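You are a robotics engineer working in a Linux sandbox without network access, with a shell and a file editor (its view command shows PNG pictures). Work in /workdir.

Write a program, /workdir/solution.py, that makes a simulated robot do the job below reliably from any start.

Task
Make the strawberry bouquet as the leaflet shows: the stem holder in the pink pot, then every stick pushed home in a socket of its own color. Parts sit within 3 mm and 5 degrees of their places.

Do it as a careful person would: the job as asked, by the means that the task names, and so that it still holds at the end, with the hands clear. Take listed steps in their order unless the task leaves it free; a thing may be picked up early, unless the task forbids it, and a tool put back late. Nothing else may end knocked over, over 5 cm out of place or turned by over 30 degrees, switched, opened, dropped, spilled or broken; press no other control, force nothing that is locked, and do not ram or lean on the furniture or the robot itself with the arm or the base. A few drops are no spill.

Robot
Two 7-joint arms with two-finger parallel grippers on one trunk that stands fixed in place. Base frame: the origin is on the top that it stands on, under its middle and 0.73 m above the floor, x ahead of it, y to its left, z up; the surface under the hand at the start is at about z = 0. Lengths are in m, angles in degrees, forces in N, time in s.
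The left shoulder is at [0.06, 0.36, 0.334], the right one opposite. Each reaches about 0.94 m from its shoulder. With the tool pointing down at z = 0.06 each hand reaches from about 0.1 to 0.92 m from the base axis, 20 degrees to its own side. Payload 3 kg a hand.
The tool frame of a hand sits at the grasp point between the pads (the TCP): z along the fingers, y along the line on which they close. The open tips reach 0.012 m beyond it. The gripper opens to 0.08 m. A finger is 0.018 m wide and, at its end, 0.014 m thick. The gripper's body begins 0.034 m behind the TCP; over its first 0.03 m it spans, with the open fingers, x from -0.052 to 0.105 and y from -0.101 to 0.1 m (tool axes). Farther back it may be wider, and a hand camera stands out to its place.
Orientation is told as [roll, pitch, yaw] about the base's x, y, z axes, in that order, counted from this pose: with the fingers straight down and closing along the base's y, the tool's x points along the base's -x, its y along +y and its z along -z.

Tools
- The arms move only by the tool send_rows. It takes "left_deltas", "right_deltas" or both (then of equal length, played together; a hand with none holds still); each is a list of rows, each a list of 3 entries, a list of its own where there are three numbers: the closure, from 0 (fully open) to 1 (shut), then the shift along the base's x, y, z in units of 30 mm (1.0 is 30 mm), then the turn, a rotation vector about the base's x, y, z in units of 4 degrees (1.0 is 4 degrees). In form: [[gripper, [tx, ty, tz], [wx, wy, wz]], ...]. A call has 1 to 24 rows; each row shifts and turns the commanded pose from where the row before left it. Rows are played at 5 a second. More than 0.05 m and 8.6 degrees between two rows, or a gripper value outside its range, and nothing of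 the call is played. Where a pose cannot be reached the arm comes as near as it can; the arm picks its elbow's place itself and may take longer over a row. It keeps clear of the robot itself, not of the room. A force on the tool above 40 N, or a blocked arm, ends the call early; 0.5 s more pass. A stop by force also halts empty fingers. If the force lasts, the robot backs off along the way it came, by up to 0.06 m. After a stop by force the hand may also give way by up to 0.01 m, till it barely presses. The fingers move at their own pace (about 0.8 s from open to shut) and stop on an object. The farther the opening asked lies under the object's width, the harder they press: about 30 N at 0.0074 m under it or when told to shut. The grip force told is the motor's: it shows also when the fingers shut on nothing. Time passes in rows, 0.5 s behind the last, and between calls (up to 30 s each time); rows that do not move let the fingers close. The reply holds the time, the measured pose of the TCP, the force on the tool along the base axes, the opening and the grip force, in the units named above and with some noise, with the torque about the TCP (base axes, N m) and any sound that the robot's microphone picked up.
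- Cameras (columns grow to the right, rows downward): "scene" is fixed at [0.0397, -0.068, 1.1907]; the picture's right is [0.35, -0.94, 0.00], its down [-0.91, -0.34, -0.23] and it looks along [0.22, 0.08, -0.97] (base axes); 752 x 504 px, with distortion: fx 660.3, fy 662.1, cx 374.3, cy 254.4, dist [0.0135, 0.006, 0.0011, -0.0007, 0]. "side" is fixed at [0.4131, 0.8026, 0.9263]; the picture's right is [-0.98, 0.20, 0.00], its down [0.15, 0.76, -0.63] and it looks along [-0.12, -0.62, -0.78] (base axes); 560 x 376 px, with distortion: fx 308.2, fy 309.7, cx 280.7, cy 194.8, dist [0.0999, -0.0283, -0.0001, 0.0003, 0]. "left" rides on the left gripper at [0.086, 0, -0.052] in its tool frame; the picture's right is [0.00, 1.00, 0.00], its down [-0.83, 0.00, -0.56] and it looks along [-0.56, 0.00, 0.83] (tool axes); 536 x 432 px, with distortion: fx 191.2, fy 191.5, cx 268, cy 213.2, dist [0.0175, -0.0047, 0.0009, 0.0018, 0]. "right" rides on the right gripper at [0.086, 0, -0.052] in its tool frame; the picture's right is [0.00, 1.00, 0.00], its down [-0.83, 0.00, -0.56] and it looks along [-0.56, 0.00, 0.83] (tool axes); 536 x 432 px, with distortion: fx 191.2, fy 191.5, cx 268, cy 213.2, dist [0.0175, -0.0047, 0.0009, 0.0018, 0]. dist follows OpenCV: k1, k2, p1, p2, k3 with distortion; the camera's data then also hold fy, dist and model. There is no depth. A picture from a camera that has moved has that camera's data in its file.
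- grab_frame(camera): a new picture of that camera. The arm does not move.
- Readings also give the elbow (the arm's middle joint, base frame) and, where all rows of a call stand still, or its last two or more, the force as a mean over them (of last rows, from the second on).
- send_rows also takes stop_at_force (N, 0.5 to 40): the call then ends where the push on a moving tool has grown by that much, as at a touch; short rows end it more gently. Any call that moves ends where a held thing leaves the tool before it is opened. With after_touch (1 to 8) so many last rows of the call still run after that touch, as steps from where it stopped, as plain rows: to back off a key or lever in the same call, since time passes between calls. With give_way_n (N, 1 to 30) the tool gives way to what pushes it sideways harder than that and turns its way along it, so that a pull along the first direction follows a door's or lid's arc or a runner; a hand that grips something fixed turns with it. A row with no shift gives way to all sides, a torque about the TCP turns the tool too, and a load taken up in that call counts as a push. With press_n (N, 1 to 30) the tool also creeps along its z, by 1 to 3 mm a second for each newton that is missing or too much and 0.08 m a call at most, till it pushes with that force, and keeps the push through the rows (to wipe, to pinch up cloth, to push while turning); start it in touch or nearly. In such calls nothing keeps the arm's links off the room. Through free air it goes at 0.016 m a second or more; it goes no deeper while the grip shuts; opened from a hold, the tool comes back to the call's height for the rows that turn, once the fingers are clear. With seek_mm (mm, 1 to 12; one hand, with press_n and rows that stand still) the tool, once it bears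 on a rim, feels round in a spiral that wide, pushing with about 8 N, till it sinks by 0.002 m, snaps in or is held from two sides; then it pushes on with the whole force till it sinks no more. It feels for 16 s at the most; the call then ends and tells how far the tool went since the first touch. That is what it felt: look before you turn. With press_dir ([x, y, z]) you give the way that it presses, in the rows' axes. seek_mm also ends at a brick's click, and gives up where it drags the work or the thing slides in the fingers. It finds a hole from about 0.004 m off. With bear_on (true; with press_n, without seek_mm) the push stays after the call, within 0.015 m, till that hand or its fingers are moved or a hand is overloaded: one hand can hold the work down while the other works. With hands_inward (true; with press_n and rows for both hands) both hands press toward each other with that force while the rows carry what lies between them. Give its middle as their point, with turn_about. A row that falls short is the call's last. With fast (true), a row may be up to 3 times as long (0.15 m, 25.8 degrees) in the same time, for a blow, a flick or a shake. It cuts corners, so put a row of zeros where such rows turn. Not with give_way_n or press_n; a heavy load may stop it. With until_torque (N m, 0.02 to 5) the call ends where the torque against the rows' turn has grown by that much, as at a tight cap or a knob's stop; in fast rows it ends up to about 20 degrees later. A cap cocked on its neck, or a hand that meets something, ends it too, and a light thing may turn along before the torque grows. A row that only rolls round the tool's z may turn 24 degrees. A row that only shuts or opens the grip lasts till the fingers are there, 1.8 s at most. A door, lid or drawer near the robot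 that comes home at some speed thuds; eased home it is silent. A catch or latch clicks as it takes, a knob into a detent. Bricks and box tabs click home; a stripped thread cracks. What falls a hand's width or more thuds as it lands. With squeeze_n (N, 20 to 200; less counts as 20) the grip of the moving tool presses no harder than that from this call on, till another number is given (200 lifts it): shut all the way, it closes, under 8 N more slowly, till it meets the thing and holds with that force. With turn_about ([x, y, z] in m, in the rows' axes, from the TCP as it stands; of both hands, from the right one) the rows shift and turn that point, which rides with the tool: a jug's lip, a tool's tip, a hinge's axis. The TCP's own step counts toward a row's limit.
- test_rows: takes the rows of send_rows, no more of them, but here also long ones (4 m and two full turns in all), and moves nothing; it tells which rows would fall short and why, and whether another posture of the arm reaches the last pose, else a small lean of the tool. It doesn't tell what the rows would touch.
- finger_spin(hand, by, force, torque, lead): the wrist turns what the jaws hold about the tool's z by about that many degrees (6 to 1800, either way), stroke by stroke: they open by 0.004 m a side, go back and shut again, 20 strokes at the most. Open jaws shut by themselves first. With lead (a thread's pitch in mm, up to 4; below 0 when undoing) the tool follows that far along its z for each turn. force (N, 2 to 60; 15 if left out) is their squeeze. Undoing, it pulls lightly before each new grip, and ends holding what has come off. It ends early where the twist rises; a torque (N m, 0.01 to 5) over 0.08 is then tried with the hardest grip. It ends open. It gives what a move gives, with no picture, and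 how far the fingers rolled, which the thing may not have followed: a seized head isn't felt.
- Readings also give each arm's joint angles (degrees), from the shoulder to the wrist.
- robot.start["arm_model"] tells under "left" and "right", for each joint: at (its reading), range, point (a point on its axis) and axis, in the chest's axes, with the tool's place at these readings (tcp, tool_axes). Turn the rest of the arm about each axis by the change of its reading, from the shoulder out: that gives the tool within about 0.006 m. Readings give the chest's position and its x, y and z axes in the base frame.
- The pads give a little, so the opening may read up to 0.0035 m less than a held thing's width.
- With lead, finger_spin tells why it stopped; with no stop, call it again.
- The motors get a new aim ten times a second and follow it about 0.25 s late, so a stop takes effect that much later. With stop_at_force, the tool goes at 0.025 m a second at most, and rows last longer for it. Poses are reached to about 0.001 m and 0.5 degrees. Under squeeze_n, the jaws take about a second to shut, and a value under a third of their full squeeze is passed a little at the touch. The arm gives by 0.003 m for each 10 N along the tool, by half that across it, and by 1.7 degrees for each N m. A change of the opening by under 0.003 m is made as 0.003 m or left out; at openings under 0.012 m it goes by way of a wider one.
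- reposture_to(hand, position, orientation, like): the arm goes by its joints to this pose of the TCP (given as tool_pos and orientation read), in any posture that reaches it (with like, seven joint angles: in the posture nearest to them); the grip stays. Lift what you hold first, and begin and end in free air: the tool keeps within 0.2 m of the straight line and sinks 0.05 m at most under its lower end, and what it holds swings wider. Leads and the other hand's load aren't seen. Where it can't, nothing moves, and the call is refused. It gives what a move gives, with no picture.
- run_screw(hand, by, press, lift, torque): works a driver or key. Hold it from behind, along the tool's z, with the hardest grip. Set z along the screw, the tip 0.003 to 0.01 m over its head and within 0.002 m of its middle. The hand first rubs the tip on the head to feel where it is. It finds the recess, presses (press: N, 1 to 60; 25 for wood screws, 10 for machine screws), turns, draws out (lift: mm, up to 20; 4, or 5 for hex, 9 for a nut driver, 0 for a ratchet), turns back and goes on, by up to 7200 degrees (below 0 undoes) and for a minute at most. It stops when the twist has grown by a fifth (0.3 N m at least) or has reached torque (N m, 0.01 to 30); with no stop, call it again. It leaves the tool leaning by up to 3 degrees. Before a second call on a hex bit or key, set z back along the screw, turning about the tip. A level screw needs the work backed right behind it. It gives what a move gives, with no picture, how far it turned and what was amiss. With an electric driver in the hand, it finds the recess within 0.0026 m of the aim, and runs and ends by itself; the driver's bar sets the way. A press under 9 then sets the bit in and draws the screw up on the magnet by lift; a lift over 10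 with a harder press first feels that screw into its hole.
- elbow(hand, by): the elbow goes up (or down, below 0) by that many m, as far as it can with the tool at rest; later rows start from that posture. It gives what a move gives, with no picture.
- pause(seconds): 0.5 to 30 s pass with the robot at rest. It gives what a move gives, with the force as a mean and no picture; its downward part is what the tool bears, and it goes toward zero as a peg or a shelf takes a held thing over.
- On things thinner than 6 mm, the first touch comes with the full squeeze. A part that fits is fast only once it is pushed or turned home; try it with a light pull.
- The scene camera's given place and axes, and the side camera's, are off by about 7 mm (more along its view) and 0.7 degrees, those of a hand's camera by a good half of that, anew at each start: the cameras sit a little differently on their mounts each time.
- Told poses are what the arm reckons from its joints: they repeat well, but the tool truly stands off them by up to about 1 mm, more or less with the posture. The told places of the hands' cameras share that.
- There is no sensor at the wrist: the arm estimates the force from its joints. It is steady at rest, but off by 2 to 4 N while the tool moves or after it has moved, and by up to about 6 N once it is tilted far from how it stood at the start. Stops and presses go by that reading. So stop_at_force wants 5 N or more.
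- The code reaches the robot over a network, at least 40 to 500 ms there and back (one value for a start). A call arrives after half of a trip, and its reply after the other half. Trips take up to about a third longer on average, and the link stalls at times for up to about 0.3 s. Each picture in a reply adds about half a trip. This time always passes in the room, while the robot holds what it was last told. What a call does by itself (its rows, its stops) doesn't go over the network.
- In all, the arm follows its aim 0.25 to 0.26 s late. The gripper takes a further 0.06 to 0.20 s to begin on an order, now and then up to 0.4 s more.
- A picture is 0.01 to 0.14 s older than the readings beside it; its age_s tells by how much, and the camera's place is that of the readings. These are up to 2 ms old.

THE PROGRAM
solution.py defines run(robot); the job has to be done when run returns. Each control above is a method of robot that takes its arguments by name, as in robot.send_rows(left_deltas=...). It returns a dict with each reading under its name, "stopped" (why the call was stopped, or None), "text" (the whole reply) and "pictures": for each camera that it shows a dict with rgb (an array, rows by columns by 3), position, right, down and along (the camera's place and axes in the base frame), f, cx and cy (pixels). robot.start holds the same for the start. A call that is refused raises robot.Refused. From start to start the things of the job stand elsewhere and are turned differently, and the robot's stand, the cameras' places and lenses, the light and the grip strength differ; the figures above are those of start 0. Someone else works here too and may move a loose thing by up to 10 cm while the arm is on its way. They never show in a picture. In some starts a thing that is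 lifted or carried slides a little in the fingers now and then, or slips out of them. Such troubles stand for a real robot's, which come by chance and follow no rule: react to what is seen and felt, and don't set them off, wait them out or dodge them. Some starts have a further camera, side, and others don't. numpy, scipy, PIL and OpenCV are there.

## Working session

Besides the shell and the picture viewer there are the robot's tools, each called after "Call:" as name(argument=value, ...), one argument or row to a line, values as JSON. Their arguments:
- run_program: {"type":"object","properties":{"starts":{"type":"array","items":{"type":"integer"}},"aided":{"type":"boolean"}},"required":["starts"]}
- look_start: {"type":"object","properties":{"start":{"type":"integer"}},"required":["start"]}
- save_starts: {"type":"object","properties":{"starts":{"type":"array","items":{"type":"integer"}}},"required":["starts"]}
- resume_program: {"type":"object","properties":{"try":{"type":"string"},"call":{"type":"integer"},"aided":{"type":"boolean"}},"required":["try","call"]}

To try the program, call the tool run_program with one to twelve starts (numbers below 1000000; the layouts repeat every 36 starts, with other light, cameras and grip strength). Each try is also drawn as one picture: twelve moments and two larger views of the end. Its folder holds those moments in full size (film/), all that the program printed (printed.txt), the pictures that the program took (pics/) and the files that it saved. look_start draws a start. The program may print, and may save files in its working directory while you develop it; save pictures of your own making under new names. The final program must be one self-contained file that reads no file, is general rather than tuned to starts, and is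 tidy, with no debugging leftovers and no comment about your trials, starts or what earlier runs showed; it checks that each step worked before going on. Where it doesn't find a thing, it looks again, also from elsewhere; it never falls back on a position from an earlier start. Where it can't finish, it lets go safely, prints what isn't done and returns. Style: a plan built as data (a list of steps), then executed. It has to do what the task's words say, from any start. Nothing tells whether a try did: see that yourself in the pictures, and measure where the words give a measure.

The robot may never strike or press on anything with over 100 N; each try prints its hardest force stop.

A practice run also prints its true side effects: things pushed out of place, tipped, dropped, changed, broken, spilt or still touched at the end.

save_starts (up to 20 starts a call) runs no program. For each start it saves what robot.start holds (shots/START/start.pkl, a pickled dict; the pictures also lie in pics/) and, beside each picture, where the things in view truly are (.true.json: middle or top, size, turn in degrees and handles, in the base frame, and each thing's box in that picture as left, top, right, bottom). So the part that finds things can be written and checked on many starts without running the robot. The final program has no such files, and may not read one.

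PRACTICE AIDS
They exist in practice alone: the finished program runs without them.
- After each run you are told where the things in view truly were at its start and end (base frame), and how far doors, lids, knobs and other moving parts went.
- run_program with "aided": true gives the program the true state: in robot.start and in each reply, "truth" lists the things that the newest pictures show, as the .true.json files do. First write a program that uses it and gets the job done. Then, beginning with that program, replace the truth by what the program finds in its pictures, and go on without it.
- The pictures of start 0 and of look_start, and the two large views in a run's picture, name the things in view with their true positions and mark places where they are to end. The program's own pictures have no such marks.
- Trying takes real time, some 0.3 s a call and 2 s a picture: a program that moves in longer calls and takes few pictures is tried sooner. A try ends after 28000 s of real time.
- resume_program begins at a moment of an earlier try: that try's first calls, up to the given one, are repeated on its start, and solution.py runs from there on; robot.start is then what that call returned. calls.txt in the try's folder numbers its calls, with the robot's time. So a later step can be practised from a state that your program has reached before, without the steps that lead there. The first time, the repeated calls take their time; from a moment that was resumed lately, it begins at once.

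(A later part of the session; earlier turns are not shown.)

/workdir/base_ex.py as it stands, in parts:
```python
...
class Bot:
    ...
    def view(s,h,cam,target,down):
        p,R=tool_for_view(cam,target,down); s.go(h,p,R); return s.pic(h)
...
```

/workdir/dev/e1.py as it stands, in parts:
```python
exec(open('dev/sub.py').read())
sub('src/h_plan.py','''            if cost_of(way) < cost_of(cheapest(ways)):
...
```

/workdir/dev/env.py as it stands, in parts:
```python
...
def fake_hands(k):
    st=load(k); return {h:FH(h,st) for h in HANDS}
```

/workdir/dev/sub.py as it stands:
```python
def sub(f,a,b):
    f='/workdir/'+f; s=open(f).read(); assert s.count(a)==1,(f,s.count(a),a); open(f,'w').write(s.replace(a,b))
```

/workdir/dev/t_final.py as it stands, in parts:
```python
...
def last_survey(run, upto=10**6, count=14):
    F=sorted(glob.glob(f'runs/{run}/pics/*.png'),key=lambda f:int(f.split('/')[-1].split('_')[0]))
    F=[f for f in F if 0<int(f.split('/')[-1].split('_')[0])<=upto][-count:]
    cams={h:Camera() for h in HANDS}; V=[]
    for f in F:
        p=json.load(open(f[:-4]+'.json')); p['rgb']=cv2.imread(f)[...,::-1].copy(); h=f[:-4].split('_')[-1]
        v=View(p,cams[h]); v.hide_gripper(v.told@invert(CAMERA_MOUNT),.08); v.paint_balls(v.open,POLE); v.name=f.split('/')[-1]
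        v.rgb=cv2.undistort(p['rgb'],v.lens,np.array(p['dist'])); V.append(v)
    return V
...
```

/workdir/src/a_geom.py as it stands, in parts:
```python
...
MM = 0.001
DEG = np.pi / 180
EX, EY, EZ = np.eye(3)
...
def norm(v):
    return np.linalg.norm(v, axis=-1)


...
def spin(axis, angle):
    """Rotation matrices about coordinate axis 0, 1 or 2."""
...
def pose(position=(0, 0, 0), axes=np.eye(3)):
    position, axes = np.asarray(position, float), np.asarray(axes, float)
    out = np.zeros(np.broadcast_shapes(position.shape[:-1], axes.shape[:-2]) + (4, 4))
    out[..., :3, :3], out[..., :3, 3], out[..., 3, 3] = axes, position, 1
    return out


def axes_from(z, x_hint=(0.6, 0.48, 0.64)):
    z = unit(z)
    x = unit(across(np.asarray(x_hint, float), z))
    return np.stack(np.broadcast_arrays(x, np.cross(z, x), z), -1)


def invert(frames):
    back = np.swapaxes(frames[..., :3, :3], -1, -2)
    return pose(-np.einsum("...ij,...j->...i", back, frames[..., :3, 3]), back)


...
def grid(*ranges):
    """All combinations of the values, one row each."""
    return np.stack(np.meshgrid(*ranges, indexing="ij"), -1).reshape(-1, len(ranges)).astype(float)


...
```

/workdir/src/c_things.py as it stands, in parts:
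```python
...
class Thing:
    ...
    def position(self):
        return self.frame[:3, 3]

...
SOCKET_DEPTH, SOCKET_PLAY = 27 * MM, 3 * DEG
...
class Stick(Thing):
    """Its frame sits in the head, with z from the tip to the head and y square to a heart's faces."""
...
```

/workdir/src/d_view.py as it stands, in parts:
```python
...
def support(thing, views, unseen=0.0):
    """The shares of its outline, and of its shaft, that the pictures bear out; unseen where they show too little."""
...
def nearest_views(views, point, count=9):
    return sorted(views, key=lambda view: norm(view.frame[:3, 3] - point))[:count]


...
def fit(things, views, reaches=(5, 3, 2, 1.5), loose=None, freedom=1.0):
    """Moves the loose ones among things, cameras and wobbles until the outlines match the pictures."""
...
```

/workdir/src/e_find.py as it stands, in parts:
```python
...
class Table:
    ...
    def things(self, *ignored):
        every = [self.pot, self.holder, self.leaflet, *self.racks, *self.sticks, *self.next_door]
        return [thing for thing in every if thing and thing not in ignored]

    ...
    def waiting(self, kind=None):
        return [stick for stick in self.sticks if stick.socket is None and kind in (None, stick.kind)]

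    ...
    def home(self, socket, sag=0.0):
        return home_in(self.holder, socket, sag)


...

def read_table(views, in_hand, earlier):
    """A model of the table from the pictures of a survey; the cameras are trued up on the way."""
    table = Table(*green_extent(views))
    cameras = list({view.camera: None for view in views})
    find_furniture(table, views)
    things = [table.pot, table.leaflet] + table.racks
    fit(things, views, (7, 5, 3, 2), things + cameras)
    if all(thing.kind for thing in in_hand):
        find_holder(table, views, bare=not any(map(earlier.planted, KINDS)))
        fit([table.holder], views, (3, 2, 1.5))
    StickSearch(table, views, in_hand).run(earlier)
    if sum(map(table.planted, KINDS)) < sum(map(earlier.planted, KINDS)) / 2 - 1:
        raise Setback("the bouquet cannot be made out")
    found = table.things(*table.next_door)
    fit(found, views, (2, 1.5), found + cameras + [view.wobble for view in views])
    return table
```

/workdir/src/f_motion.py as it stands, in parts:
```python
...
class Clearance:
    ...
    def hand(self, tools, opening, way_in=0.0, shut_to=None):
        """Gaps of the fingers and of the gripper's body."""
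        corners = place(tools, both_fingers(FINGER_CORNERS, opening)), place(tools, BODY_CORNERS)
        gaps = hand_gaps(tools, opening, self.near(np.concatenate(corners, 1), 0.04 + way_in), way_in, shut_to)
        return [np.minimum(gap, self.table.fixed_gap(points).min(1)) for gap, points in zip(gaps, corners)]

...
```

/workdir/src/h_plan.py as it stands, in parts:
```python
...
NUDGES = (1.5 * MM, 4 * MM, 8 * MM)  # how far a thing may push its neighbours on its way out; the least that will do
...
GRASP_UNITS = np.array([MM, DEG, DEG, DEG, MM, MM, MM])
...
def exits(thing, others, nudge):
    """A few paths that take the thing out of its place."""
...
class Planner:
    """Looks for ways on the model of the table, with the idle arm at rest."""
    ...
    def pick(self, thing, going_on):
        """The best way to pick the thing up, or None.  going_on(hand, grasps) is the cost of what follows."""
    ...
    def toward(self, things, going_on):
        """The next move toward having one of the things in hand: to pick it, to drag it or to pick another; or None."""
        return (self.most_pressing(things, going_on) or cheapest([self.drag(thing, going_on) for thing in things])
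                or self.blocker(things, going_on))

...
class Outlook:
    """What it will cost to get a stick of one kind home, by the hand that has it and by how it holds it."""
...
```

View /tmp/o.png

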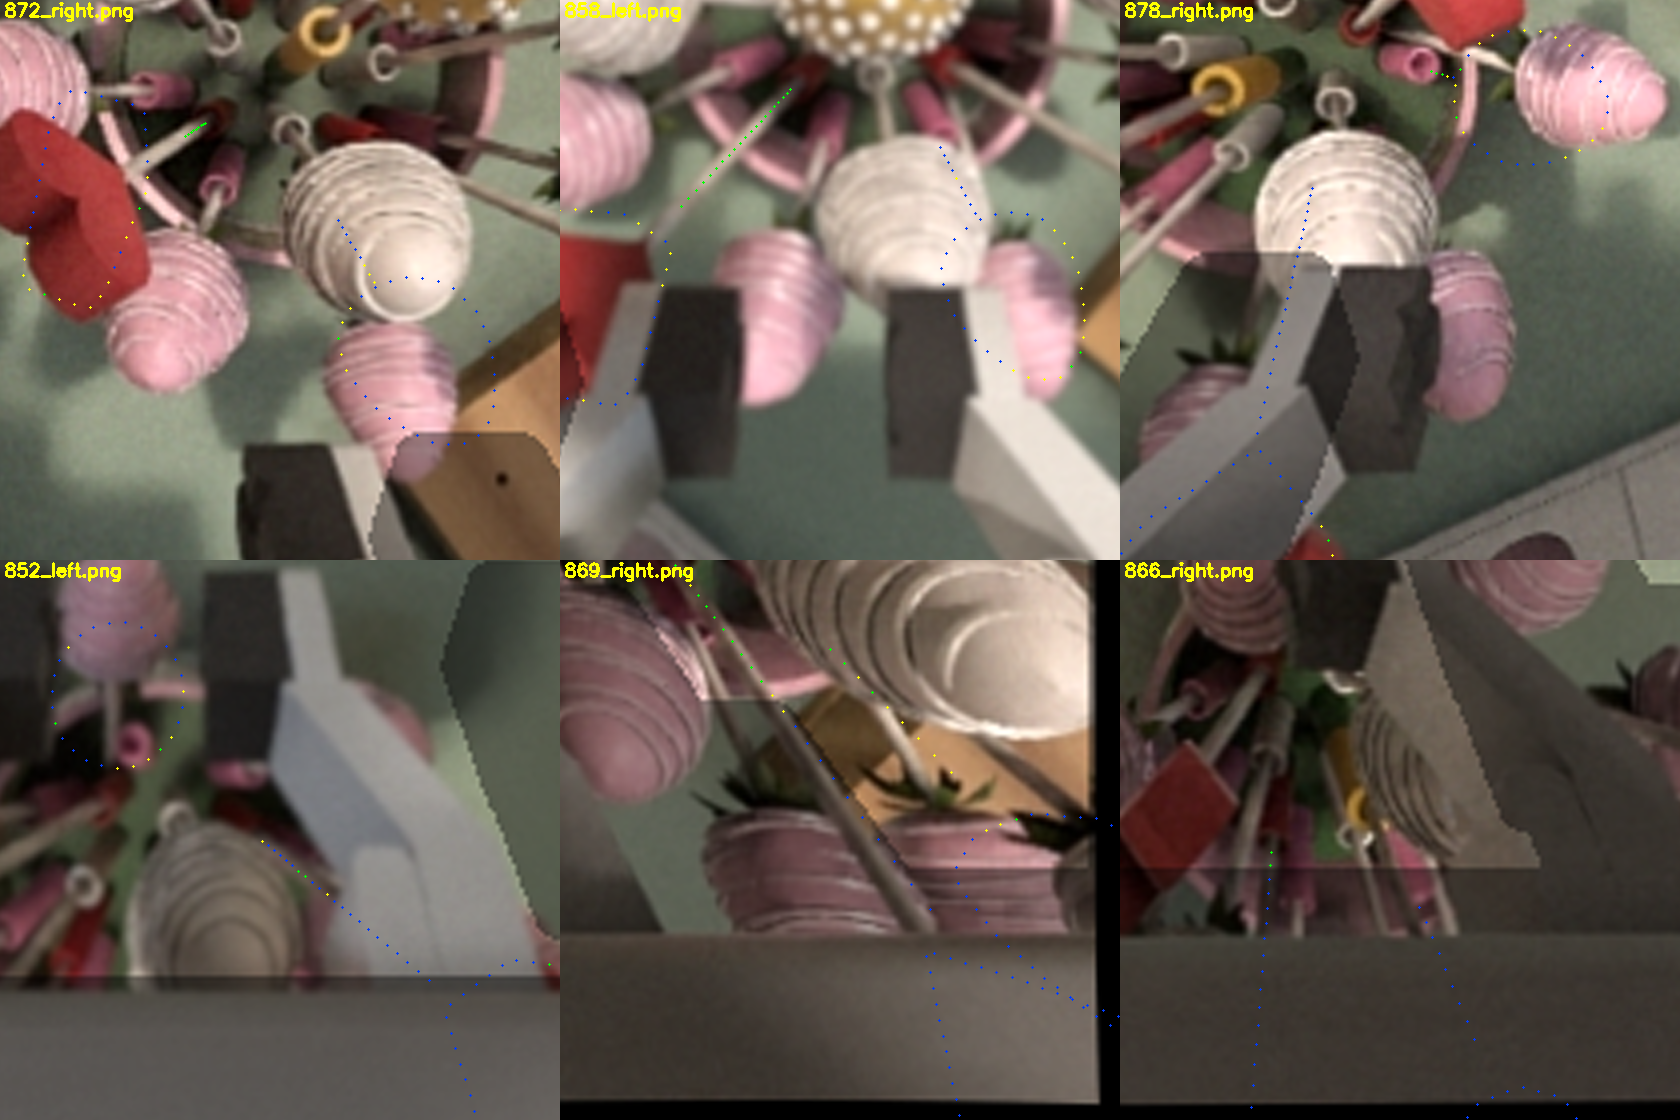

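```bash
cd /workdir && cp -r src backup/src_ctx17a && cat > /tmp/e.py <<'EOF'
exec(open('dev/sub.py').read())
sub('src/e_find.py','''def read_table(views, in_hand, earlier):''','''def second_look(table, stick, views):
    """A planted stick whose outline is hardly borne out is fitted freely: it may lean beside its socket."""
    views = nearest_views(views, stick.position)
    if stick.socket is None or (outline_share := support(stick, views)[0]) > 0.25:
        return stick
    length = EZ * stick.kind.length
    roll = axes_from(EZ, (invert(table.home(stick.socket)) @ stick.frame)[:3, 0])
    trials = [Stick(stick.kind, table.home(stick.socket) @ pose(-length, spin(0, -outward) @ spin(1, aside))
                    @ pose(length + EZ * raised, roll))
              for outward, aside, raised in grid(np.array([3, 15]) * DEG, np.array([-7, 0, 7]) * DEG, [0, 12 * MM])]
    for trial in trials:
        fit([trial], views, (7, 4, 2.5, 1.5))
    best = max(trials, key=lambda trial: support(trial, views)[0])
    astray = norm(best.position - table.home(stick.socket, SOCKET_PLAY)[:3, 3]) > 10 * MM
    print('   second',stick.socket,round(outline_share,2),support(best,views),norm(best.position - table.home(stick.socket, SOCKET_PLAY)[:3, 3]),(invert(table.home(stick.socket, SOCKET_PLAY))@best.frame)[:3,2:].T,(best.position+best.tip)/2) #DBG
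    return best if astray and support(best, views)[0] > max(0.3, 2 * outline_share) else stick


def read_table(views, in_hand, earlier):''')
sub('src/e_find.py','''found + cameras + [view.wobble for view in views])
''','''found + cameras + [view.wobble for view in views])
    table.sticks = [second_look(table, stick, views) for stick in table.sticks]
''')
EOF
python3 /tmp/e.py; grep -n "def axes_from" -A10 src/a_geom.py; grep -n "def nearest_views" -A10 src/*.py; export OMP_NUM_THREADS=1; python3 dev/t_final.py 054_start2204; python3 - <<'EOF'
import glob
F=sorted(glob.glob('/workdir/runs/054_start2204/pics/*.png'),key=lambda f:int(f.split('/')[-1].split('_')[0]))
print(' '.join(f.split('/')[-1][:-4] for f in F if 480<int(f.split('/')[-1].split('_')[0])<660))
EOF
```

```text
89:def axes_from(z, x_hint=(0.6, 0.48, 0.64)):
90-    z = unit(z)
91-    x = unit(across(np.asarray(x_hint, float), z))
92-    return np.stack(np.broadcast_arrays(x, np.cross(z, x), z), -1)
93-
94-
95-def invert(frames):
96-    back = np.swapaxes(frames[..., :3, :3], -1, -2)
97-    return pose(-np.einsum("...ij,...j->...i", back, frames[..., :3, 3]), back)
98-
99-
src/d_view.py:293:def nearest_views(views, point, count=9):
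src/d_view.py-294-    return sorted(views, key=lambda view: norm(view.frame[:3, 3] - point))[:count]
src/d_view.py-295-
src/d_view.py-296-
src/d_view.py-297-def slopes_of(view, thing, seen):
src/d_view.py-298-    """How the sighted points move along their normals with a twist of the thing and of the camera."""
src/d_view.py-299-    in_camera = invert(view.frame) @ thing.frame
src/d_view.py-300-    local = place(in_camera, seen.points)
src/d_view.py-301-    pull = seen.normals * view.focus / local[:, 2:]
src/d_view.py-302-    pull = np.column_stack([pull, -(pull * local[:, :2]).sum(1) / local[:, 2]])
src/d_view.py-303-    own, lens = pull @ (in_camera @ thing.hinge)[:3, :3], -np.hstack([pull, np.cross(local, pull)])
   second 5 0.12 [0.348 0.343] 0.0043128585859543945 [[ 0.002 -0.014  1.   ]
 [ 0.    -0.004  0.002]] [0.369 0.073 0.124]
   second 10 0.11 [0.582 0.291] 0.027617317253747428 [[ 0.212  0.344  0.915]
 [ 0.006  0.025 -0.01 ]] [0.335 0.135 0.081]
054_start2204 4s 17
  lean   3.3   3.1   3.2   2.9   2.6   0.6   2.9   2.4   2.4   3.2   3.4   3.3   3.3   3.0   3.2   3.7
  dz    -0.1  -0.9   0.1   0.1   0.6   2.1   1.8   2.5   2.2   1.9   1.3   2.0   2.8   2.1   2.4   1.6
  off    4.9   1.7   0.8   1.0   1.4   5.9   1.8   2.6   2.5   2.1   1.6   2.2   2.9   2.2   2.5   1.7
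  vote  0.75  0.49  0.80  0.82  0.77  0.54  0.81  0.85  0.86  0.53  0.68  0.81  0.79  0.80  0.76  0.62
  sup   0.36  0.45  0.60  0.57  0.50  0.12  0.73  0.77  0.75  0.46  0.52  0.59  0.55  0.56  0.47  0.53
481_right 491_right 496_right 498_right 501_right 503_right 505_right 510_right 514_right 516_right 530_left 535_left 545_left 548_left 550_left 555_left 558_left 560_left 562_left 564_left 567_left 570_left 574_left 578_right 580_right 583_right 586_right 589_right 592_right 596_right 603_right 607_right 609_right 611_right 613_right 617_right 619_right 624_right 631_left 635_left 637_left 639_left 641_left 646_left 648_left 653_leftTraceback (most recent call last):
  File "/workdir/dev/t_final.py", line 26, in <module>
    print('  loose',[(s.kind.colour,s.position.round(3),s.axis.round(2),round(s.score,2)) for s in T.sticks if s.socket is None],flush=True)
                                                                              ^^^^^^^
AttributeError: 'Stick' object has no attribute 'score'. Did you mean: 'core'?
```

```bash
cd /workdir && sed -n 1,330p src/h_plan.py
```

```text
# ---------------------------------------------------------------------------- ways to do things

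RUN_UP = 70 * MM  # straight part before a grasp
BACK_OFF = 38 * MM  # straight part after letting go
STAGING = 12 * MM  # height of a stick's tip over its socket where the straight part begins
LIFT = 0.11
NUDGES = (1.5 * MM, 4 * MM, 8 * MM)  # how far a thing may push its neighbours on its way out; the least that will do
RELEASE = 7 * MM  # how far each finger moves to let go in free air
PLANTING_ANGLES = np.arange(-30, 61, 10) * DEG
ELBOW_ROOM, POLE_ROOM, LEAFLET_ROOM = 0.385, 0.255, 0.07  # how far from a shoulder, and so on, the pot should stand
POT_PLAY = 43 * MM  # how far the pot may be shifted for that
HAND_OVER_COST = 3.0
HIDDEN_COST = 1.5  # of a socket that the hand's camera will not see
BRUSHING_COST = 6.0  # of a way that planted sticks have to yield to
IMPOSSIBLE = 100.0  # a cost from which on a way is not taken
# A grasp is set by: distance below the head, angle of the tip from the fingers toward the camera, roll round the
# stick, skew of the pads, how far the fingers stop short, how far they stand aside, and their play on either side.
GRASP_UNITS = np.array([MM, DEG, DEG, DEG, MM, MM, MM])
HEAD_LIMITS = np.array([[0, -115, -360, -65, 0, -3, 3.5], [0, 115, 360, 65, 7, 3, 8]]) * GRASP_UNITS
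SHAFT_LIMITS = np.array([[32, -150, -360, -15, 0, -5, 4.5], [140, 150, 360, 15, 9, 5, 9]]) * GRASP_UNITS


@dataclass(eq=False)
class Grasps:
    """Tool poses in a thing's frame, one or a stack of them."""
    tool: np.ndarray
    width: np.ndarray
    opening: np.ndarray
    cost: np.ndarray
    settings: np.ndarray

    def __getitem__(self, index):
        return Grasps(*(column[index] for column in vars(self).values()))

    def __add__(self, more):
        return Grasps(*map(np.concatenate, zip(vars(self).values(), vars(more).values())))

    @property
    def on_head(self):
        return self.settings[..., 0] == 0


@dataclass(eq=False)
class Way:
    """A tool pose that a hand can get to on a straight line from a posture."""
    hand: Hand
    tool: np.ndarray
    posture: np.ndarray
    cost: float
    choice: int
    thing: Thing = None
    grasp: Grasps = None
    exit: list = None
    socket: int = None
    drags: bool = False  # the thing stays on the table

    def shift_for(self, seen):
        """How far the grasp has to shift to meet the thing where it is seen."""
        return (seen.frame @ self.grasp.tool)[:3, 3] - self.tool[:3, 3]

    def suits(self, seen):
        return norm(self.shift_for(seen)) < 9 * MM and angle_between(seen.axis, self.thing.axis) < 9 * DEG


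def stick_grasps(kind, settings):
    on_head = settings[:, :1] == 0
    settings = np.where(on_head, np.clip(settings, *HEAD_LIMITS), np.clip(settings, *SHAFT_LIMITS))
    below, angle, roll, skew, short, aside, play = settings.T
    on_head = on_head[:, 0]
    np.minimum(below, kind.length - 5 * MM, out=below)
    if kind.flat:
        roll[on_head] = np.round(roll[on_head] / (np.pi / 2)) * np.pi / 2
        skew[on_head & (np.abs(np.sin(roll)) < 0.5)] = 0
    tools = pose(np.outer(-below, EZ), spin(2, roll) @ spin(1, -angle) @ TOOL_DOWN @ spin(2, skew))
    points = place(invert(tools[on_head]), HEART if kind.flat else BERRY)
    touching = [side * points[..., 1:2] > (side * points[..., 1:2]).max(1, keepdims=True) - MM for side in (1, -1)]
    one, two = ((points * near).sum(1) / near.sum(1) for near in touching)
    middle, width = np.zeros((len(tools), 3)), np.full(len(tools), 2 * SHAFT_RADIUS)
    middle[on_head], width[on_head] = (one + two) / 2, np.ptp(points[..., 1], axis=1)
    cost = ((below - 42 * MM) / 0.04) ** 2 + ((np.abs(angle) - np.pi / 2) / 0.7) ** 2 + (skew / 0.2) ** 2 + 0.3 * (angle < 0)
    cost[on_head] = (angle_between(one - two, EY) / 0.25) ** 4 + np.abs(skew[on_head]) + (skew[on_head] / 0.6) ** 4
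    cost += tight(10 * MM - short + 2 * MM * on_head, 3 * MM) + tight(play - np.abs(aside), 3 * MM) + (aside / 0.008) ** 2
    return Grasps(tools @ pose(middle + np.outer(aside, EY) - np.outer(short, EZ)), width, width + 2 * play, cost, settings)


def rolls_of(kind, step):
    """The turns about its shaft that leave a stick looking the same."""
    return np.arange(0, 360, 180 if kind.flat else step) * DEG


def head_grasps(kind, rolls=None, plays=(5 * MM, 8 * MM)):
    rolls = rolls_of(kind, 15) if rolls is None else rolls
    return stick_grasps(kind, grid([0], PLANTING_ANGLES, rolls, [0], [4 * MM], [0], plays))


def shaft_grasps(kind):
    return stick_grasps(kind, grid(np.arange(40, kind.length / MM - 8, 15), [-110, -90, -70, 70, 90, 110],
                                   np.arange(0, 360, 15), [0], [2], [0], [9]) * GRASP_UNITS)


def holder_grasps():
    """From above, by the middle socket."""
    turns = np.arange(0, 360, 7.5) * DEG
    return Grasps(pose(EZ * 47 * MM, spin(2, turns) @ TOOL_DOWN), *np.outer([16 * MM, 32 * MM, 0], np.ones(len(turns))),
                  np.zeros((len(turns), 7)))


def wall_grasps():
    """From above, with the pot's wall between the pads."""
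    turns, sides = grid(np.arange(0, 360, 15), [0, 180]).T * DEG
    tools = pose(axes=spin(2, turns)) @ pose(np.array([0, 61, 66]) * MM, spin(0, -10 * DEG) @ spin(2, sides) @ TOOL_DOWN)
    return Grasps(tools, *np.outer([7 * MM, 26 * MM, 0], np.ones(len(tools))), np.zeros((len(tools), 7)))


def clear_of(thing, grasps):
    """Those of the grasps whose open hand comes in without touching the thing."""
    fingers, body = hand_gaps(grasps.tool, grasps.opening, thing.filling, RUN_UP)
    return grasps[(fingers > 0.5 * MM) & (body > 3 * MM)]


def backed(tools, distance=RUN_UP):
    return tools @ pose(-EZ * distance)


def along_path(path, step):
    return np.vstack([np.linspace(a, b, int(norm(b - a) / step) + 2) for a, b in zip([np.zeros(3)] + path, path)])


def tight(gap, scale):
    return 3 * np.minimum(np.exp(np.minimum(-gap / scale, 3)), 2 + np.abs(gap) / scale * 0.5)


def tightness(fingers, body):
    """A cost for small gaps of the fingers and of the gripper's body."""
    return tight(fingers, 3 * MM) + tight(body, 6 * MM) + IMPOSSIBLE * ((fingers < MM) | (body < 2 * MM))


def cost_of(way):
    return way.cost if way else IMPOSSIBLE


def cheapest(ways):
    return min(ways, key=cost_of, default=None)


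def thinned(costs):
    """The possible choices, cheapest first, and ever fewer of the dearer ones."""
    order = np.argsort(costs)[:(costs < IMPOSSIBLE).sum()]
    ranks = np.unique((1.02 ** np.arange(400) - 1) // 0.02).astype(int)
    return order[ranks[ranks < len(order)]]


def clear_paths(thing, others, paths, nudge):
    """Those of the paths (lists of shifts) on which the thing moves none of the others by more than the nudge."""
    own = thing.balls()
    near = [some[norm(some[:, :3] - thing.position) < 0.25] for some in (other.balls() for other in others)]
    trees = [(cKDTree(some[:, :3]), np.append(some[:, 3], 0)) for some in near if len(some)]

    def gap(shifts, tree, radii):
        distance, index = tree.query(own[:, :3] + shifts[:, None], distance_upper_bound=0.06)
        return (distance - radii[index] - own[:, 3]).min()

    allowed = [min(gap(np.zeros((1, 3)), *tree), MM) - nudge for tree in trees]
    return (path for path in paths if all(gap(along_path(path, 2 * MM), *tree) > least for tree, least in zip(trees, allowed)))


def bearings(thing, turns):
    """Level directions, in degrees from that of a lying stick."""
    ahead = unit(across(thing.axis, EZ)) if thing.kind else thing.frame[:3, 0]
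    return spin(2, np.array(turns) * DEG) @ ahead


def exits(thing, others, nudge):
    """A few paths that take the thing out of its place."""
    if thing.rack:
        return [[EZ * LIFT]]
    paths = [[EZ * LIFT]] + [[(way + EZ * rise) * length, way * length + EZ * LIFT] for length in (0.02, 0.045, 0.08)
                             for rise in (1, 0.15) for way in bearings(thing, (0, 90, -90, 180, 45, -45, 135, -135))]
    return list(itertools.islice(clear_paths(thing, others, paths, nudge), 4))


def fingertip_holds(stick):
    """Grasps that only rest the ends of both fingers on a lying stick's head."""
    height, opening = np.array((7, 6) if stick.kind.flat else (16, 24)) * MM
    turns, leans = grid(np.arange(0, 360, 15), np.arange(-30, 31, 10)).T * DEG
    tools = pose(stick.position + EZ * height, spin(2, turns) @ spin(1, leans) @ TOOL_DOWN)
    lowest_edge = np.outer(-np.sign(tools[:, 2, 0].round(2)) * FINGER_BOXES[0, 1], EX) + EZ * FINGER_BOXES[0, 5]
    opening = np.full(len(tools), opening)
    return Grasps(invert(stick.frame) @ tools @ pose(-lowest_edge), opening, opening, 2 * np.abs(leans),
                  np.zeros((len(tools), 7)))


def anyhow(hand, grasps):
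    return 0.0


def for_laying_down(hand, grasps):
    """Only a stick that is held from its side can be laid down."""
    return IMPOSSIBLE * (np.abs(np.abs(grasps.settings[:, 1]) - np.pi / 2) > 50 * DEG)


class Planner:
    """Looks for ways on the model of the table, with the idle arm at rest."""

    def __init__(self, table, hands, shunned, nudge=NUDGES[0]):
        self.table, self.hands, self.shunned, self.nudge = table, hands, shunned, nudge

    def among(self, sticks):
        """A planner for the same table with just these sticks on it."""
        table = copy.copy(self.table)
        table.sticks = sticks
        return Planner(table, self.hands, self.shunned, self.nudge)

    def without(self, *gone):
        return self.among([stick for stick in self.table.sticks if stick not in gone])

    def clearance(self, hand, things, held=None):
        idle = self.hands[OTHER[hand.name]].arm
        return Clearance(hand.arm, self.table, things, 0.05, idle.balls(rest_posture(idle), 0.05), held)

    def clearances(self, things):
        """The clearance of each hand's arm, and that of a gripper on its own."""
        return ({hand: self.clearance(hand, things) for hand in self.hands.values()},
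                Clearance(None, self.table, things, 0, np.vstack([hand.arm.foot for hand in self.hands.values()])))

    def best_way(self, hand, clear, tools, costs, moves):
        """The cheapest of the tool poses from which the arm can make moves(choice).

        These are lists of poses; the first list leads, backwards, to where the approach begins.
        """
        for tool in self.shunned:
            costs = costs + 5 * np.exp(-(norm(tools[:, :3, 3] - tool[:3, 3]) / 0.015) ** 2
                                       - ((tools[:, :3, :3] - tool[:3, :3]) ** 2).sum((1, 2)) / 0.4)
        order, best = thinned(costs), None
        for batch in np.array_split(order, len(order) // 30 + 1):
            if len(batch) == 0 or costs[batch[0]] + 0.3 > cost_of(best):
                break
            index, postures, strain = clear.postures_for(tools[batch])
            totals = costs[batch[index]] + 0.6 * strain
            for i in np.argsort(totals)[:40]:
                choice = batch[index[i]]
                if totals[i] > cost_of(best):
                    break
                trails = [hand.arm.follow(postures[i], *move, step=0.02) for move in moves(choice)]
                if trails and all(trail is not None for trail in trails) and clear.links(np.vstack(trails)).min() > -3 * MM:
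                    best = Way(hand, tools[choice], trails[0][-1], totals[i], choice)
        return best

    def pick(self, thing, going_on):
        """The best way to pick the thing up, or None.  going_on(hand, grasps) is the cost of what follows."""
        paths = exits(thing, self.table.things(thing), self.nudge)
        if not paths:
            return None
        clear, room = self.clearances(self.table.obstacles(thing))

        def rated(grasps):
            grasps = clear_of(thing, grasps[(thing.frame @ grasps.tool)[:, 2, 2] < -0.25])
            tools = thing.frame @ grasps.tool
            gaps = room.hand(tools, grasps.opening, RUN_UP, grasps.width)
            return replace(grasps, cost=grasps.cost + 0.7 * (1 + tools[:, 2, 2]) + tightness(*gaps))

        def best_of(grasps):
            tools = thing.frame @ grasps.tool

            @cache
            def exit_for(choice):
                return next((path for path in paths if tightness(*room.hand(
                    shifted(tools[choice], along_path(path, 8 * MM)), grasps.width[choice])).max() < IMPOSSIBLE), None)

            def moves(choice):
                path = exit_for(choice)
                return [[backed(tools[choice])], shifted(tools[choice], np.array(path))] if path else []

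            way = cheapest([self.best_way(hand, clear[hand], tools, grasps.cost + going_on(hand, grasps), moves)
                            for hand in clear])
            return way and replace(way, thing=thing, grasp=grasps[way.choice], exit=exit_for(way.choice))

        if not thing.kind:
            return best_of(rated(holder_grasps()))
        grasps = rated(head_grasps(thing.kind) + shaft_grasps(thing.kind))
        found = best_of(grasps)
        if found and found.grasp.cost < 2.5:
            return found
        for limits in (HEAD_LIMITS, SHAFT_LIMITS):
            some = rated(stick_grasps(thing.kind, self.grasps_from_above(thing, limits, 1500)))
            for spread in (0.4, 0.25, 0.15, 0.1):
                luck = RANDOM.gumbel(0, 8 * spread, len(some.cost))
                seeds = np.repeat(some.settings[np.argsort(some.cost % IMPOSSIBLE - luck)[:80]], 6, 0)
                noise = RANDOM.normal(0, spread, seeds.shape) * [30, 20, 20, 30, 5, 5, 4] * GRASP_UNITS
                some += rated(stick_grasps(thing.kind, seeds + noise * (limits[0] < limits[1])))
            grasps += some
        return best_of(grasps)

    def slide(self, thing, grasps, costs, shift):
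        """The best way to shift the thing along the table with one of the grasps, or None."""
        clear, room = self.clearances(self.table.obstacles(thing))
        tools = thing.frame @ grasps.tool
        ends = shifted(tools, shift)
        costs = costs + np.max([tightness(*room.hand(shifted(tools, step), grasps.opening, RUN_UP))
                                for step in along_path([shift], 0.015)], 0)
        way = cheapest([self.best_way(hand, clear[hand], tools, costs, lambda choice: (
            [backed(tools[choice])], [ends[choice], backed(ends[choice])])) for hand in clear])
        return way and replace(way, thing=thing, grasp=grasps[way.choice], exit=[shift], drags=True)

    def drag(self, stick, going_on):
        """The best way to press on a lying stick's head and slide it to where it is easier to pick up, or None."""
        if not stick.kind or stick.standing:
            return None
        grasps, ways = fingertip_holds(stick), []
        paths = [[way * length] for length in (0.04, 0.08, 0.12) for way in bearings(stick, np.arange(0, 360, 22.5))]
        for (shift,) in clear_paths(stick, self.table.things(stick), paths, self.nudge):
            would_roll = (np.abs((stick.frame @ grasps.tool)[:, :3, 1] @ unit(shift)) < 0.85) & (not stick.kind.flat)
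            way = self.slide(stick, grasps, grasps.cost + 30 * norm(shift) + IMPOSSIBLE * would_roll, shift)
            if way and way.cost < cost_of(cheapest(ways)):
                way.cost += cost_of(self.without(stick).pick(stick.at(shifted(stick.frame, shift)), going_on))
                ways.append(way)
        return cheapest([way for way in ways if way.cost < IMPOSSIBLE])

    def near_pot(self, stick):
        return norm(stick.balls()[:, :2] - self.table.pot.position[:2]).min() < 0.19

    def later(self, stick, kinds, going_on):
        """The cost of picking the stick up when it is the last of its kind, and the bouquet has these kinds."""
        staying = [other for other in self.table.sticks if KINDS.index(other.kind) > KINDS.index(stick.kind)]
        return cost_of(self.among(staying + self.table.bouquet(kinds)).pick(stick, going_on))

    def most_pressing(self, things, going_on):
        """The way to pick one of the things that is easy now, or that will only get harder; or None."""
        def rank(way):
            stick = way.thing
```

```bash
cd /workdir && python3 - <<'EOF'
exec(open('dev/sub.py').read())
sub('dev/t_final.py',"][-count:]","""]
    n=len(F)
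    while 'right' in F[n-1].split('/')[-1]: n-=1
    m=n
    while 'left' in F[m-1].split('/')[-1] and n-m<7: m-=1
    F=F[m:]""")
sub('dev/t_final.py',",round(s.score,2)) for s in T.sticks if s.socket is None",") for s in T.sticks if s.socket is None")
EOF
cat > /tmp/p.py <<'EOF'
__name__='x'
exec(open('dev/t_final.py').read())
class E2:
    def planted(s,kind): return kind.count if kind.colour!='pink' else s.n
import json
for upto,n in((596,2),(10**6,8)):
    V=last_survey('054_start2204',upto); E=E2(); E.n=n; print([v.name for v in V]); T=read_table(V,[],E)
    print([(s.kind.colour,s.socket,bool(s.rack),s.position.round(3)) for s in T.sticks if s.kind.colour=='pink'])
    H=fake_hands(0)
    L=[s for s in T.waiting() if norm(s.position-T.pot.position)<.16 and s.position[2]>.08]
    for s in L:
        for nudge in NUDGES:
            t=time.time(); P=Planner(T,H,[],nudge); O=Outlook(P,s.kind); w=P.pick(s,O.going_on)
            print(nudge,len(exits(s,T.things(s),nudge)),O.possible,w and (w.hand.name,round(w.cost,1),(w.grasp.settings/GRASP_UNITS).round(),w.exit),'%.0fs'%(time.time()-t),flush=True)
        w=P.toward(T.waiting(s.kind),O.going_on); print('toward',w and (w.thing.position,w.drags,w.cost))
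EOF
export OMP_NUM_THREADS=1; (python3 dev/t_final.py $(ls runs | grep -E '^05[14]_' | grep -v -E '841|4297|6323') > /tmp/a.txt 2>&1 &); python3 /tmp/p.py; sed -n 330,560p src/h_plan.py
```

```text
['558_left.png', '560_left.png', '562_left.png', '564_left.png', '567_left.png', '570_left.png', '574_left.png', '578_right.png', '580_right.png', '583_right.png', '586_right.png', '589_right.png', '592_right.png', '596_right.png']
   second 10 0.14 [0.661 0.429] 0.026711428346742533 [[ 0.178  0.333  0.926]
 [ 0.003  0.024 -0.01 ]] [0.334 0.135 0.081]
   second 5 0.16 [0.387 0.379] 0.004481715617827257 [[-0.012 -0.026  1.   ]
 [-0.001 -0.004  0.002]] [0.37  0.074 0.123]
[('pink', None, True, array([0.329, 0.368, 0.091])), ('pink', None, True, array([0.272, 0.37 , 0.092])), ('pink', None, True, array([0.269, 0.31 , 0.091])), ('pink', None, True, array([0.329, 0.43 , 0.091])), ('pink', None, True, array([0.27 , 0.247, 0.091])), ('pink', None, False, array([0.354, 0.164, 0.105])), ('pink', None, False, array([0.394, 0.273, 0.016])), ('pink', None, False, array([0.27 , 0.483, 0.018]))]
0.0015 4 True ('left', np.float64(1.4), array([  0., -20., 285.,   0.,   4.,   0.,   8.]), [array([0.011, 0.016, 0.02 ]), array([0.011, 0.016, 0.11 ])]) 2s
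0.004 4 True ('left', np.float64(1.4), array([  0., -20., 285.,   0.,   4.,   0.,   8.]), [array([0.011, 0.016, 0.02 ]), array([0.011, 0.016, 0.11 ])]) 2s
0.008 4 True ('left', np.float64(1.4), array([  0., -20., 285.,   0.,   4.,   0.,   8.]), [array([0.011, 0.016, 0.02 ]), array([0.011, 0.016, 0.11 ])]) 2s
toward (array([0.354, 0.164, 0.105]), False, np.float64(1.4444566527159488))
['841_left.png', '844_left.png', '847_left.png', '849_left.png', '852_left.png', '855_left.png', '858_left.png', '861_right.png', '863_right.png', '866_right.png', '869_right.png', '872_right.png', '875_right.png', '878_right.png']
   second 5 0.12 [0.348 0.343] 0.0043128585859543945 [[ 0.002 -0.014  1.   ]
 [ 0.    -0.004  0.002]] [0.369 0.073 0.124]
   second 10 0.11 [0.582 0.291] 0.027617317253747428 [[ 0.212  0.344  0.915]
 [ 0.006  0.025 -0.01 ]] [0.335 0.135 0.081]
[('pink', 14, False, array([ 0.281, -0.007,  0.129])), ('pink', 12, False, array([0.234, 0.106, 0.129])), ('pink', 13, False, array([0.235, 0.04 , 0.13 ])), ('pink', 15, False, array([ 0.347, -0.006,  0.13 ])), ('pink', 11, False, array([0.28 , 0.153, 0.129])), ('pink', 16, False, array([0.393, 0.041, 0.129])), ('pink', 9, False, array([0.393, 0.107, 0.129])), ('pink', None, False, array([0.357, 0.163, 0.104]))]
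0.0015 4 True ('left', np.float64(1.3), array([  0., -10., 285.,   0.,   4.,   0.,   8.]), [array([0.012, 0.016, 0.02 ]), array([0.012, 0.016, 0.11 ])]) 1s
0.004 4 True ('left', np.float64(1.3), array([  0., -10., 285.,   0.,   4.,   0.,   8.]), [array([0.012, 0.016, 0.02 ]), array([0.012, 0.016, 0.11 ])]) 1s
0.008 4 True ('left', np.float64(1.3), array([  0., -10., 285.,   0.,   4.,   0.,   8.]), [array([0.012, 0.016, 0.02 ]), array([0.012, 0.016, 0.11 ])]) 1s
toward (array([0.357, 0.163, 0.104]), False, np.float64(1.2590625183796926))
            stick = way.thing
            if not (stick.kind and self.near_pot(stick) and len(ways) > 1):
                return way.cost
            return 2 * way.cost - min(self.later(stick, KINDS[:KINDS.index(stick.kind) + 1], going_on), way.cost + 15)
        ways = list(filter(None, (self.pick(thing, going_on) for thing in things)))
        return min(ways, key=rank, default=None)

    def toward(self, things, going_on):
        """The next move toward having one of the things in hand: to pick it, to drag it or to pick another; or None."""
        return (self.most_pressing(things, going_on) or cheapest([self.drag(thing, going_on) for thing in things])
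                or self.blocker(things, going_on))

    def fenced_in(self, kind):
        """The way to move a stick of a later kind that this kind would put out of reach, or None."""
        rank = KINDS.index(kind)
        for stick in self.table.waiting():
            if KINDS.index(stick.kind) > rank and self.near_pot(stick):
                later = self.later(stick, KINDS[:rank + 1], anyhow)
                way = self.pick(stick, for_laying_down) if later > 12 else None
                if way is None and later == IMPOSSIBLE:
                    way = self.toward([stick], anyhow)
                if cost_of(way) < later - 5:
                    return way
        return None

    def blocker(self, things, going_on):
        """The way to pick a stick that lies in the way of one of the things, or None."""
        def distance(stick):
            return min(ball_gap(stick.balls()[None], thing.balls())[0] for thing in things)

        def frees(gone):
            planner = self.without(*gone)
            return (any(planner.pick(thing, going_on) for thing in things)
                    or any(planner.drag(thing, going_on) for thing in things))

        near = sorted((stick for stick in self.table.waiting() if stick not in things and distance(stick) < 0.15),
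                      key=distance)[:8]
        if not frees(near):
            return None
        for stick in near[::-1]:
            if frees([other for other in near if other is not stick]):
                near.remove(stick)
        return cheapest([self.pick(stick, for_laying_down) or self.pick(stick, anyhow) for stick in near])

    def grasps_from_above(self, stick, limits, count):
        """Random settings for grasps that come more or less from above."""
        settings = RANDOM.uniform(limits[0], np.minimum(limits[1], [stick.kind.length] + [9] * 6), (count, 7))
        up, side = stick.frame[2, :3], RANDOM.choice([-1, 1], count)
        lean = RANDOM.normal(0, 1, (2, count)) * RANDOM.choice([4, 12, 30], (2, count)) * DEG
        settings[:, 1] = side * (np.arccos(up[2]) + lean[0])
        settings[:, 2] = np.arctan2(-side * up[1], -side * up[0]) + lean[1]
        return settings

    @cached_property
    def planting_room(self):
        """The clearances, and that of a gripper once the planted sticks have given way to it in their sockets."""
        pressed = [stick if stick.socket is None else stick.at(self.table.home(stick.socket, -SOCKET_PLAY / 3))
                   for stick in self.table.sticks]
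        return *self.clearances(self.table.obstacles()), self.clearances(self.among(pressed).table.obstacles())[1]

    def plantings(self, socket, holds):
        """For each of the holds, a function that gives a hand's best way to put a stick home."""
        kind, home = SOCKETS[socket][0], self.table.home(socket)
        homes = home @ pose(axes=spin(2, rolls_of(kind, 7.5)))
        rise, opening = home[:3, 2] * (SOCKET_DEPTH + STAGING), kind.thickness + 10 * MM
        mouth = place(home, np.array([[0, 0, SOCKET_DEPTH - kind.length]]))
        clear, room, pressed_room = self.planting_room

        def crowding(room, tools):
            costs = tightness(*room.hand(tools, opening, BACK_OFF))
            for share in (0.5, 1):
                gaps = tightness(*room.hand(shifted(tools, rise * share), opening - 8 * MM))
                costs += np.where(gaps < IMPOSSIBLE, 0.2 * gaps, gaps)
            return costs

        for hold in holds:
            tools = homes @ invert(hold)
            costs = np.minimum(crowding(room, tools), crowding(pressed_room, tools) + BRUSHING_COST)
            eyes = place(shifted(tools, rise), CAMERA_MOUNT[None, :3, 3])
            sight_lines = mouth + (eyes - mouth) * np.linspace(0.15, 0.8, 12)[:, None]
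            _, down, along = place(invert(CAMERA_MOUNT) @ hold, -EZ[None] * kind.length)[0]  # the tip has to be in the picture
            costs += HIDDEN_COST * (room.to_points(sight_lines) < 3 * MM) + IMPOSSIBLE * (-down > 1.07 * along)

            def way_for(hand, tools=tools, costs=costs):
                return self.best_way(hand, clear[hand], tools, costs, lambda choice: (
                    [shifted(tools[choice], rise)], [backed(tools[choice], BACK_OFF)]))
            yield way_for

    def plant(self, hand, urgency):
        """The best way to push the held stick home, or None; urgency is a rebate for each socket."""
        ways = []
        for socket in self.table.free_sockets(hand.held.kind):
            way = next(self.plantings(socket, [hand.held.frame]))(hand)
            ways.append(way and replace(way, socket=socket, cost=way.cost - urgency.get(socket, 0)))
        return cheapest(ways)

    def draw_pot(self, places):
        """The way to draw the pot to where there is more room to work round it, near one of the places; or None."""
        pot, grasps, around = self.table.pot, wall_grasps(), rings([(POT_PLAY * share, 0) for share in (0.4, 0.7, 1)])
        goals = np.vstack([pot.position] + [spot + around for spot in places]) * [1, 1, 0]
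        shifts = goals - goals[0]
        on_the_way = [place_balls(shifted(pot.frame, shifts * share), pot.filling) for share in (0.25, 0.5, 0.75, 1)]
        to_fixed, to_any = (np.min([ball_gap(pots, some) for pots in on_the_way], 0)
                            for some in (self.table.obstacles(pot, *self.table.sticks), self.table.obstacles(pot)))
        lack = np.max([*(ELBOW_ROOM - norm((goals - hand.arm.shoulder)[:, :2]) for hand in self.hands.values()),
                       POLE_ROOM - norm(goals), LEAFLET_ROOM - ball_gap(on_the_way[-1], self.table.leaflet.balls())], 0)
        costs = ((np.maximum(lack, 0) / 0.015) ** 2 + 3 * (norm(shifts) / POT_PLAY) ** 0.3 + 0.3 * tight(to_any, 0.01)
                 + IMPOSSIBLE * (to_fixed < min(to_fixed[0], 4 * MM)))
        sides = across((pot.frame @ grasps.tool)[:, :3, 3] - pot.position, EZ)
        better = shifts[np.argsort(costs)[:(costs < costs[0]).sum()]]
        return next(filter(None, (self.slide(pot, grasps, 4 * angle_between(sides, shift), shift) for shift in better)), None)

    def holder_turn(self):
        """How to turn the holder in the pot, so that its hardest outer socket is as easy as can be."""
        holds, worst = invert(head_grasps(KINDS[-1], [0], [0]).tool), {}

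        def hardness(planner, socket, enough):
            least = IMPOSSIBLE
            for way_for in planner.plantings(socket, holds):
                least = min(least, *(cost_of(way_for(hand)) for hand in self.hands.values()))
                if least < enough:
                    break
            return least

        for turn in np.arange(0, 90, 7.5) * DEG:
            planner = self.among([])
            table = planner.table
            table.holder = make_holder(pose(table.pot.position + EZ * HOLDER_SEAT, spin(2, turn)))
            table.sticks = table.bouquet(KINDS[:-1])
            limit, worst[turn] = min(worst.values(), default=np.inf), 0
            for socket in sorted(table.free_sockets(KINDS[-1]), key=lambda socket: table.home(socket)[0, 3]):
                if worst[turn] < limit:
                    worst[turn] = max(worst[turn], hardness(planner, socket, max(worst[turn], 1.5)))
        return min(worst, key=worst.get)

    def seat(self, hand):
        """The best way to set the held holder into the pot, or None."""
        seats = pose(self.table.pot.position + EZ * HOLDER_SEAT, spin(2, self.holder_turn() + np.arange(4) * np.pi / 2))
        tools, clear = seats @ invert(hand.held.frame), self.clearance(hand, self.table.obstacles())
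        return self.best_way(hand, clear, tools, tightness(*clear.hand(tools, 0.03, RUN_UP)),
                             lambda choice: [[shifted(tools[choice], EZ * RUN_UP)]])

    def lay_down(self, hand, slope, count=6000):
        """The best way to put the held thing on a free spot of the table, a stick at most at this slope; or None."""
        table, thing, uniform = self.table, hand.held, RANDOM.uniform
        spots = table.middle + uniform([0.17, -0.46, 0], [0.46, 0.5, 0], (count, 3))
        lean = np.pi / 2 + uniform(-slope, slope, count) if thing.kind else np.zeros(count)
        tools = pose(spots, spin(2, uniform(0, 7, count)) @ spin(1, lean) @ spin(2, uniform(0, 7, count))) @ invert(thing.frame)
        tools = tools[tools[:, 2, 2] < -0.55][:1200]
        if len(tools) == 0:
            return None
        load, fingers = place_balls(tools, thing.balls()), place(tools, both_fingers(FINGER_CORNERS, hand.opening))
        lowest = np.minimum((load[..., 2] - load[..., 3]).min(1), fingers[..., 2].min(1) - MM)
        tools = shifted(tools, np.outer(MM - lowest, EZ))
        load, middles = place_balls(tools, thing.balls()), (tools @ thing.frame)[:, :3, 3]
        clear = self.clearance(hand, table.obstacles())
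        room, from_pot = clear.to_things(load), norm(load[..., :2] - table.pot.position[:2]).min(1)
        costs = (middles[:, 2] / (4 * MM) + 2 * tools[:, 2, 2] + tight(room - 0.02, 0.012) + IMPOSSIBLE * (room < 4 * MM)
                 + tight(from_pot - 0.17, 0.02) + tight(ball_gap(load, np.vstack([clear.bulky, hand.arm.foot])) - 0.04, 0.02)
                 + tightness(np.ones(len(tools)), clear.hand(tools, hand.opening + 0.014, RUN_UP)[1]))
        return self.best_way(hand, clear, tools, costs, lambda choice: (
            [shifted(tools[choice], EZ * RUN_UP)], [backed(tools[choice], BACK_OFF)]))

    def hand_over(self, giver, going_on, count=5000):
        """The best ways for the giver and for the other hand to meet, or None."""
        taker, stick = self.hands[OTHER[giver.name]], giver.held
        grasps = clear_of(stick, head_grasps(stick.kind, plays=[8 * MM]) + shaft_grasps(stick.kind))
        takes = stick.frame @ grasps.tool
        swept = place_balls(backed(pose(), np.array([[0], [0.025], [0.05]])), hand_balls(giver.opening + 2 * RELEASE))
        gaps = hand_gaps(takes, grasps.opening, np.vstack([hand_balls(giver.opening), *swept]), RUN_UP, grasps.width)
        costs = (grasps.cost + going_on(taker, grasps) + tightness(gaps[0] - MM, gaps[1] - 4 * MM) + 0.5 * takes[:, 2, 0])
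        choices = RANDOM.choice(np.argsort(costs)[:60], count)
        choices = choices[costs[choices] < IMPOSSIBLE]
        gives = pose(axes=Rotation.from_quat(RANDOM.normal(size=(len(choices), 4))).as_matrix())
        meetings = self.table.middle * [1, 0.5, 0] + RANDOM.uniform([0.32, -0.12, 0.26], [0.5, 0.12, 0.4], (len(choices), 3))
        gives = shifted(gives, meetings - (gives @ stick.frame)[:, :3, 3])
        tools = {giver: gives, taker: gives @ takes[choices]}
        costs = costs[choices] + sum(2 * (1 - tools[hand][:, :3, 2] @ unit([0.08, -hand.arm.shoulder[1], -0.4]))
                                     for hand in tools)
        costs += HIDDEN_COST * ~before_green(self.table, place(backed(tools[taker]), CAMERA_MOUNT[None, :3, 3])[:, 0], meetings)
        some = np.argsort(costs)[:400]
        things, postures, clear = self.table.obstacles(), {}, {}
        for hand in tools:
            if len(some) == 0:
                return None
            clear[hand] = self.clearance(hand, things, stick.balls() if hand is giver else None)
            gap = np.min([*clear[hand].hand(tools[hand][some], 0.05, RUN_UP), clear[hand].load(tools[hand][some])], 0)
            some = some[gap > 0.02]
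            index, found, strain = clear[hand].postures_for(tools[hand][some], most=1)
            order = np.argsort(-strain)
            postures[hand] = dict(zip(some[index[order]], zip(found[order], strain[order])))
            some = some[np.unique(index)]
        totals = {i: costs[i] + 0.6 * sum(postures[hand][i][1] for hand in tools) for i in some}
        for i in sorted(totals, key=totals.get):
            trails = {hand: hand.arm.follow(postures[hand][i][0], backed(tools[hand][i]), step=0.02) for hand in tools}
            if any(trail is None or clear[hand].links(trail).min() < 0 for hand, trail in trails.items()):
                continue
            if all(ball_gap(hand.arm.link_balls(hand.arm.frames(trails[hand])),
                            other.arm.balls(trails[other][0], 0.05)).min() > 0.02 for hand, other in (tools, list(tools)[::-1])):
                return (Way(giver, tools[giver][i], trails[giver][0], totals[i], i),
                        Way(taker, tools[taker][i], trails[taker][-1], totals[i], i, grasp=grasps[choices[i]]))
        return None


class Outlook:
    """What it will cost to get a stick of one kind home, by the hand that has it and by how it holds it."""

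    def __init__(self, planner, kind):
        hands, sockets = list(planner.hands.values()), planner.table.free_sockets(kind)
        holds = invert(head_grasps(kind, [0], [0]).tool)
        costs = np.array([[[cost_of(way_for(hand)) for hand in hands] for way_for in planner.plantings(socket, holds)]
                          for socket in sockets])
        # The hardest sockets come first, while they have the fewest neighbours.
        rebates = 1.5 * np.minimum(costs.min((1, 2)), 12)
        costs = np.where(costs < IMPOSSIBLE, costs - rebates[:, None, None], 2 * IMPOSSIBLE).min(0)
        self.kind, self.possible = kind, costs.min() < IMPOSSIBLE
        self.urgency = dict(zip(sockets, rebates + costs.min()))
        self.direct = {hand.name: costs[:, i] - costs.min() for i, hand in enumerate(hands)}

    def handing_on(self, hand, on_head):
        """The cost if the stick has to change hands first."""
        own, other = self.direct[hand.name].min(), self.direct[OTHER[hand.name]].min()
        return np.minimum(own + 2 * HAND_OVER_COST, other + np.where(on_head, 3, 1) * HAND_OVER_COST)

    def going_on(self, hand, grasps):
        _, angle, roll, skew = grasps.settings.T[:4]
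        straight = grasps.on_head & (np.abs(skew) < 12 * DEG) & (np.abs(np.sin(roll)) * self.kind.flat < 0.5)
        direct = np.interp(angle * 0.999, PLANTING_ANGLES, self.direct[hand.name], IMPOSSIBLE, IMPOSSIBLE)
        return np.minimum(np.where(straight, direct, IMPOSSIBLE), self.handing_on(hand, grasps.on_head))
```

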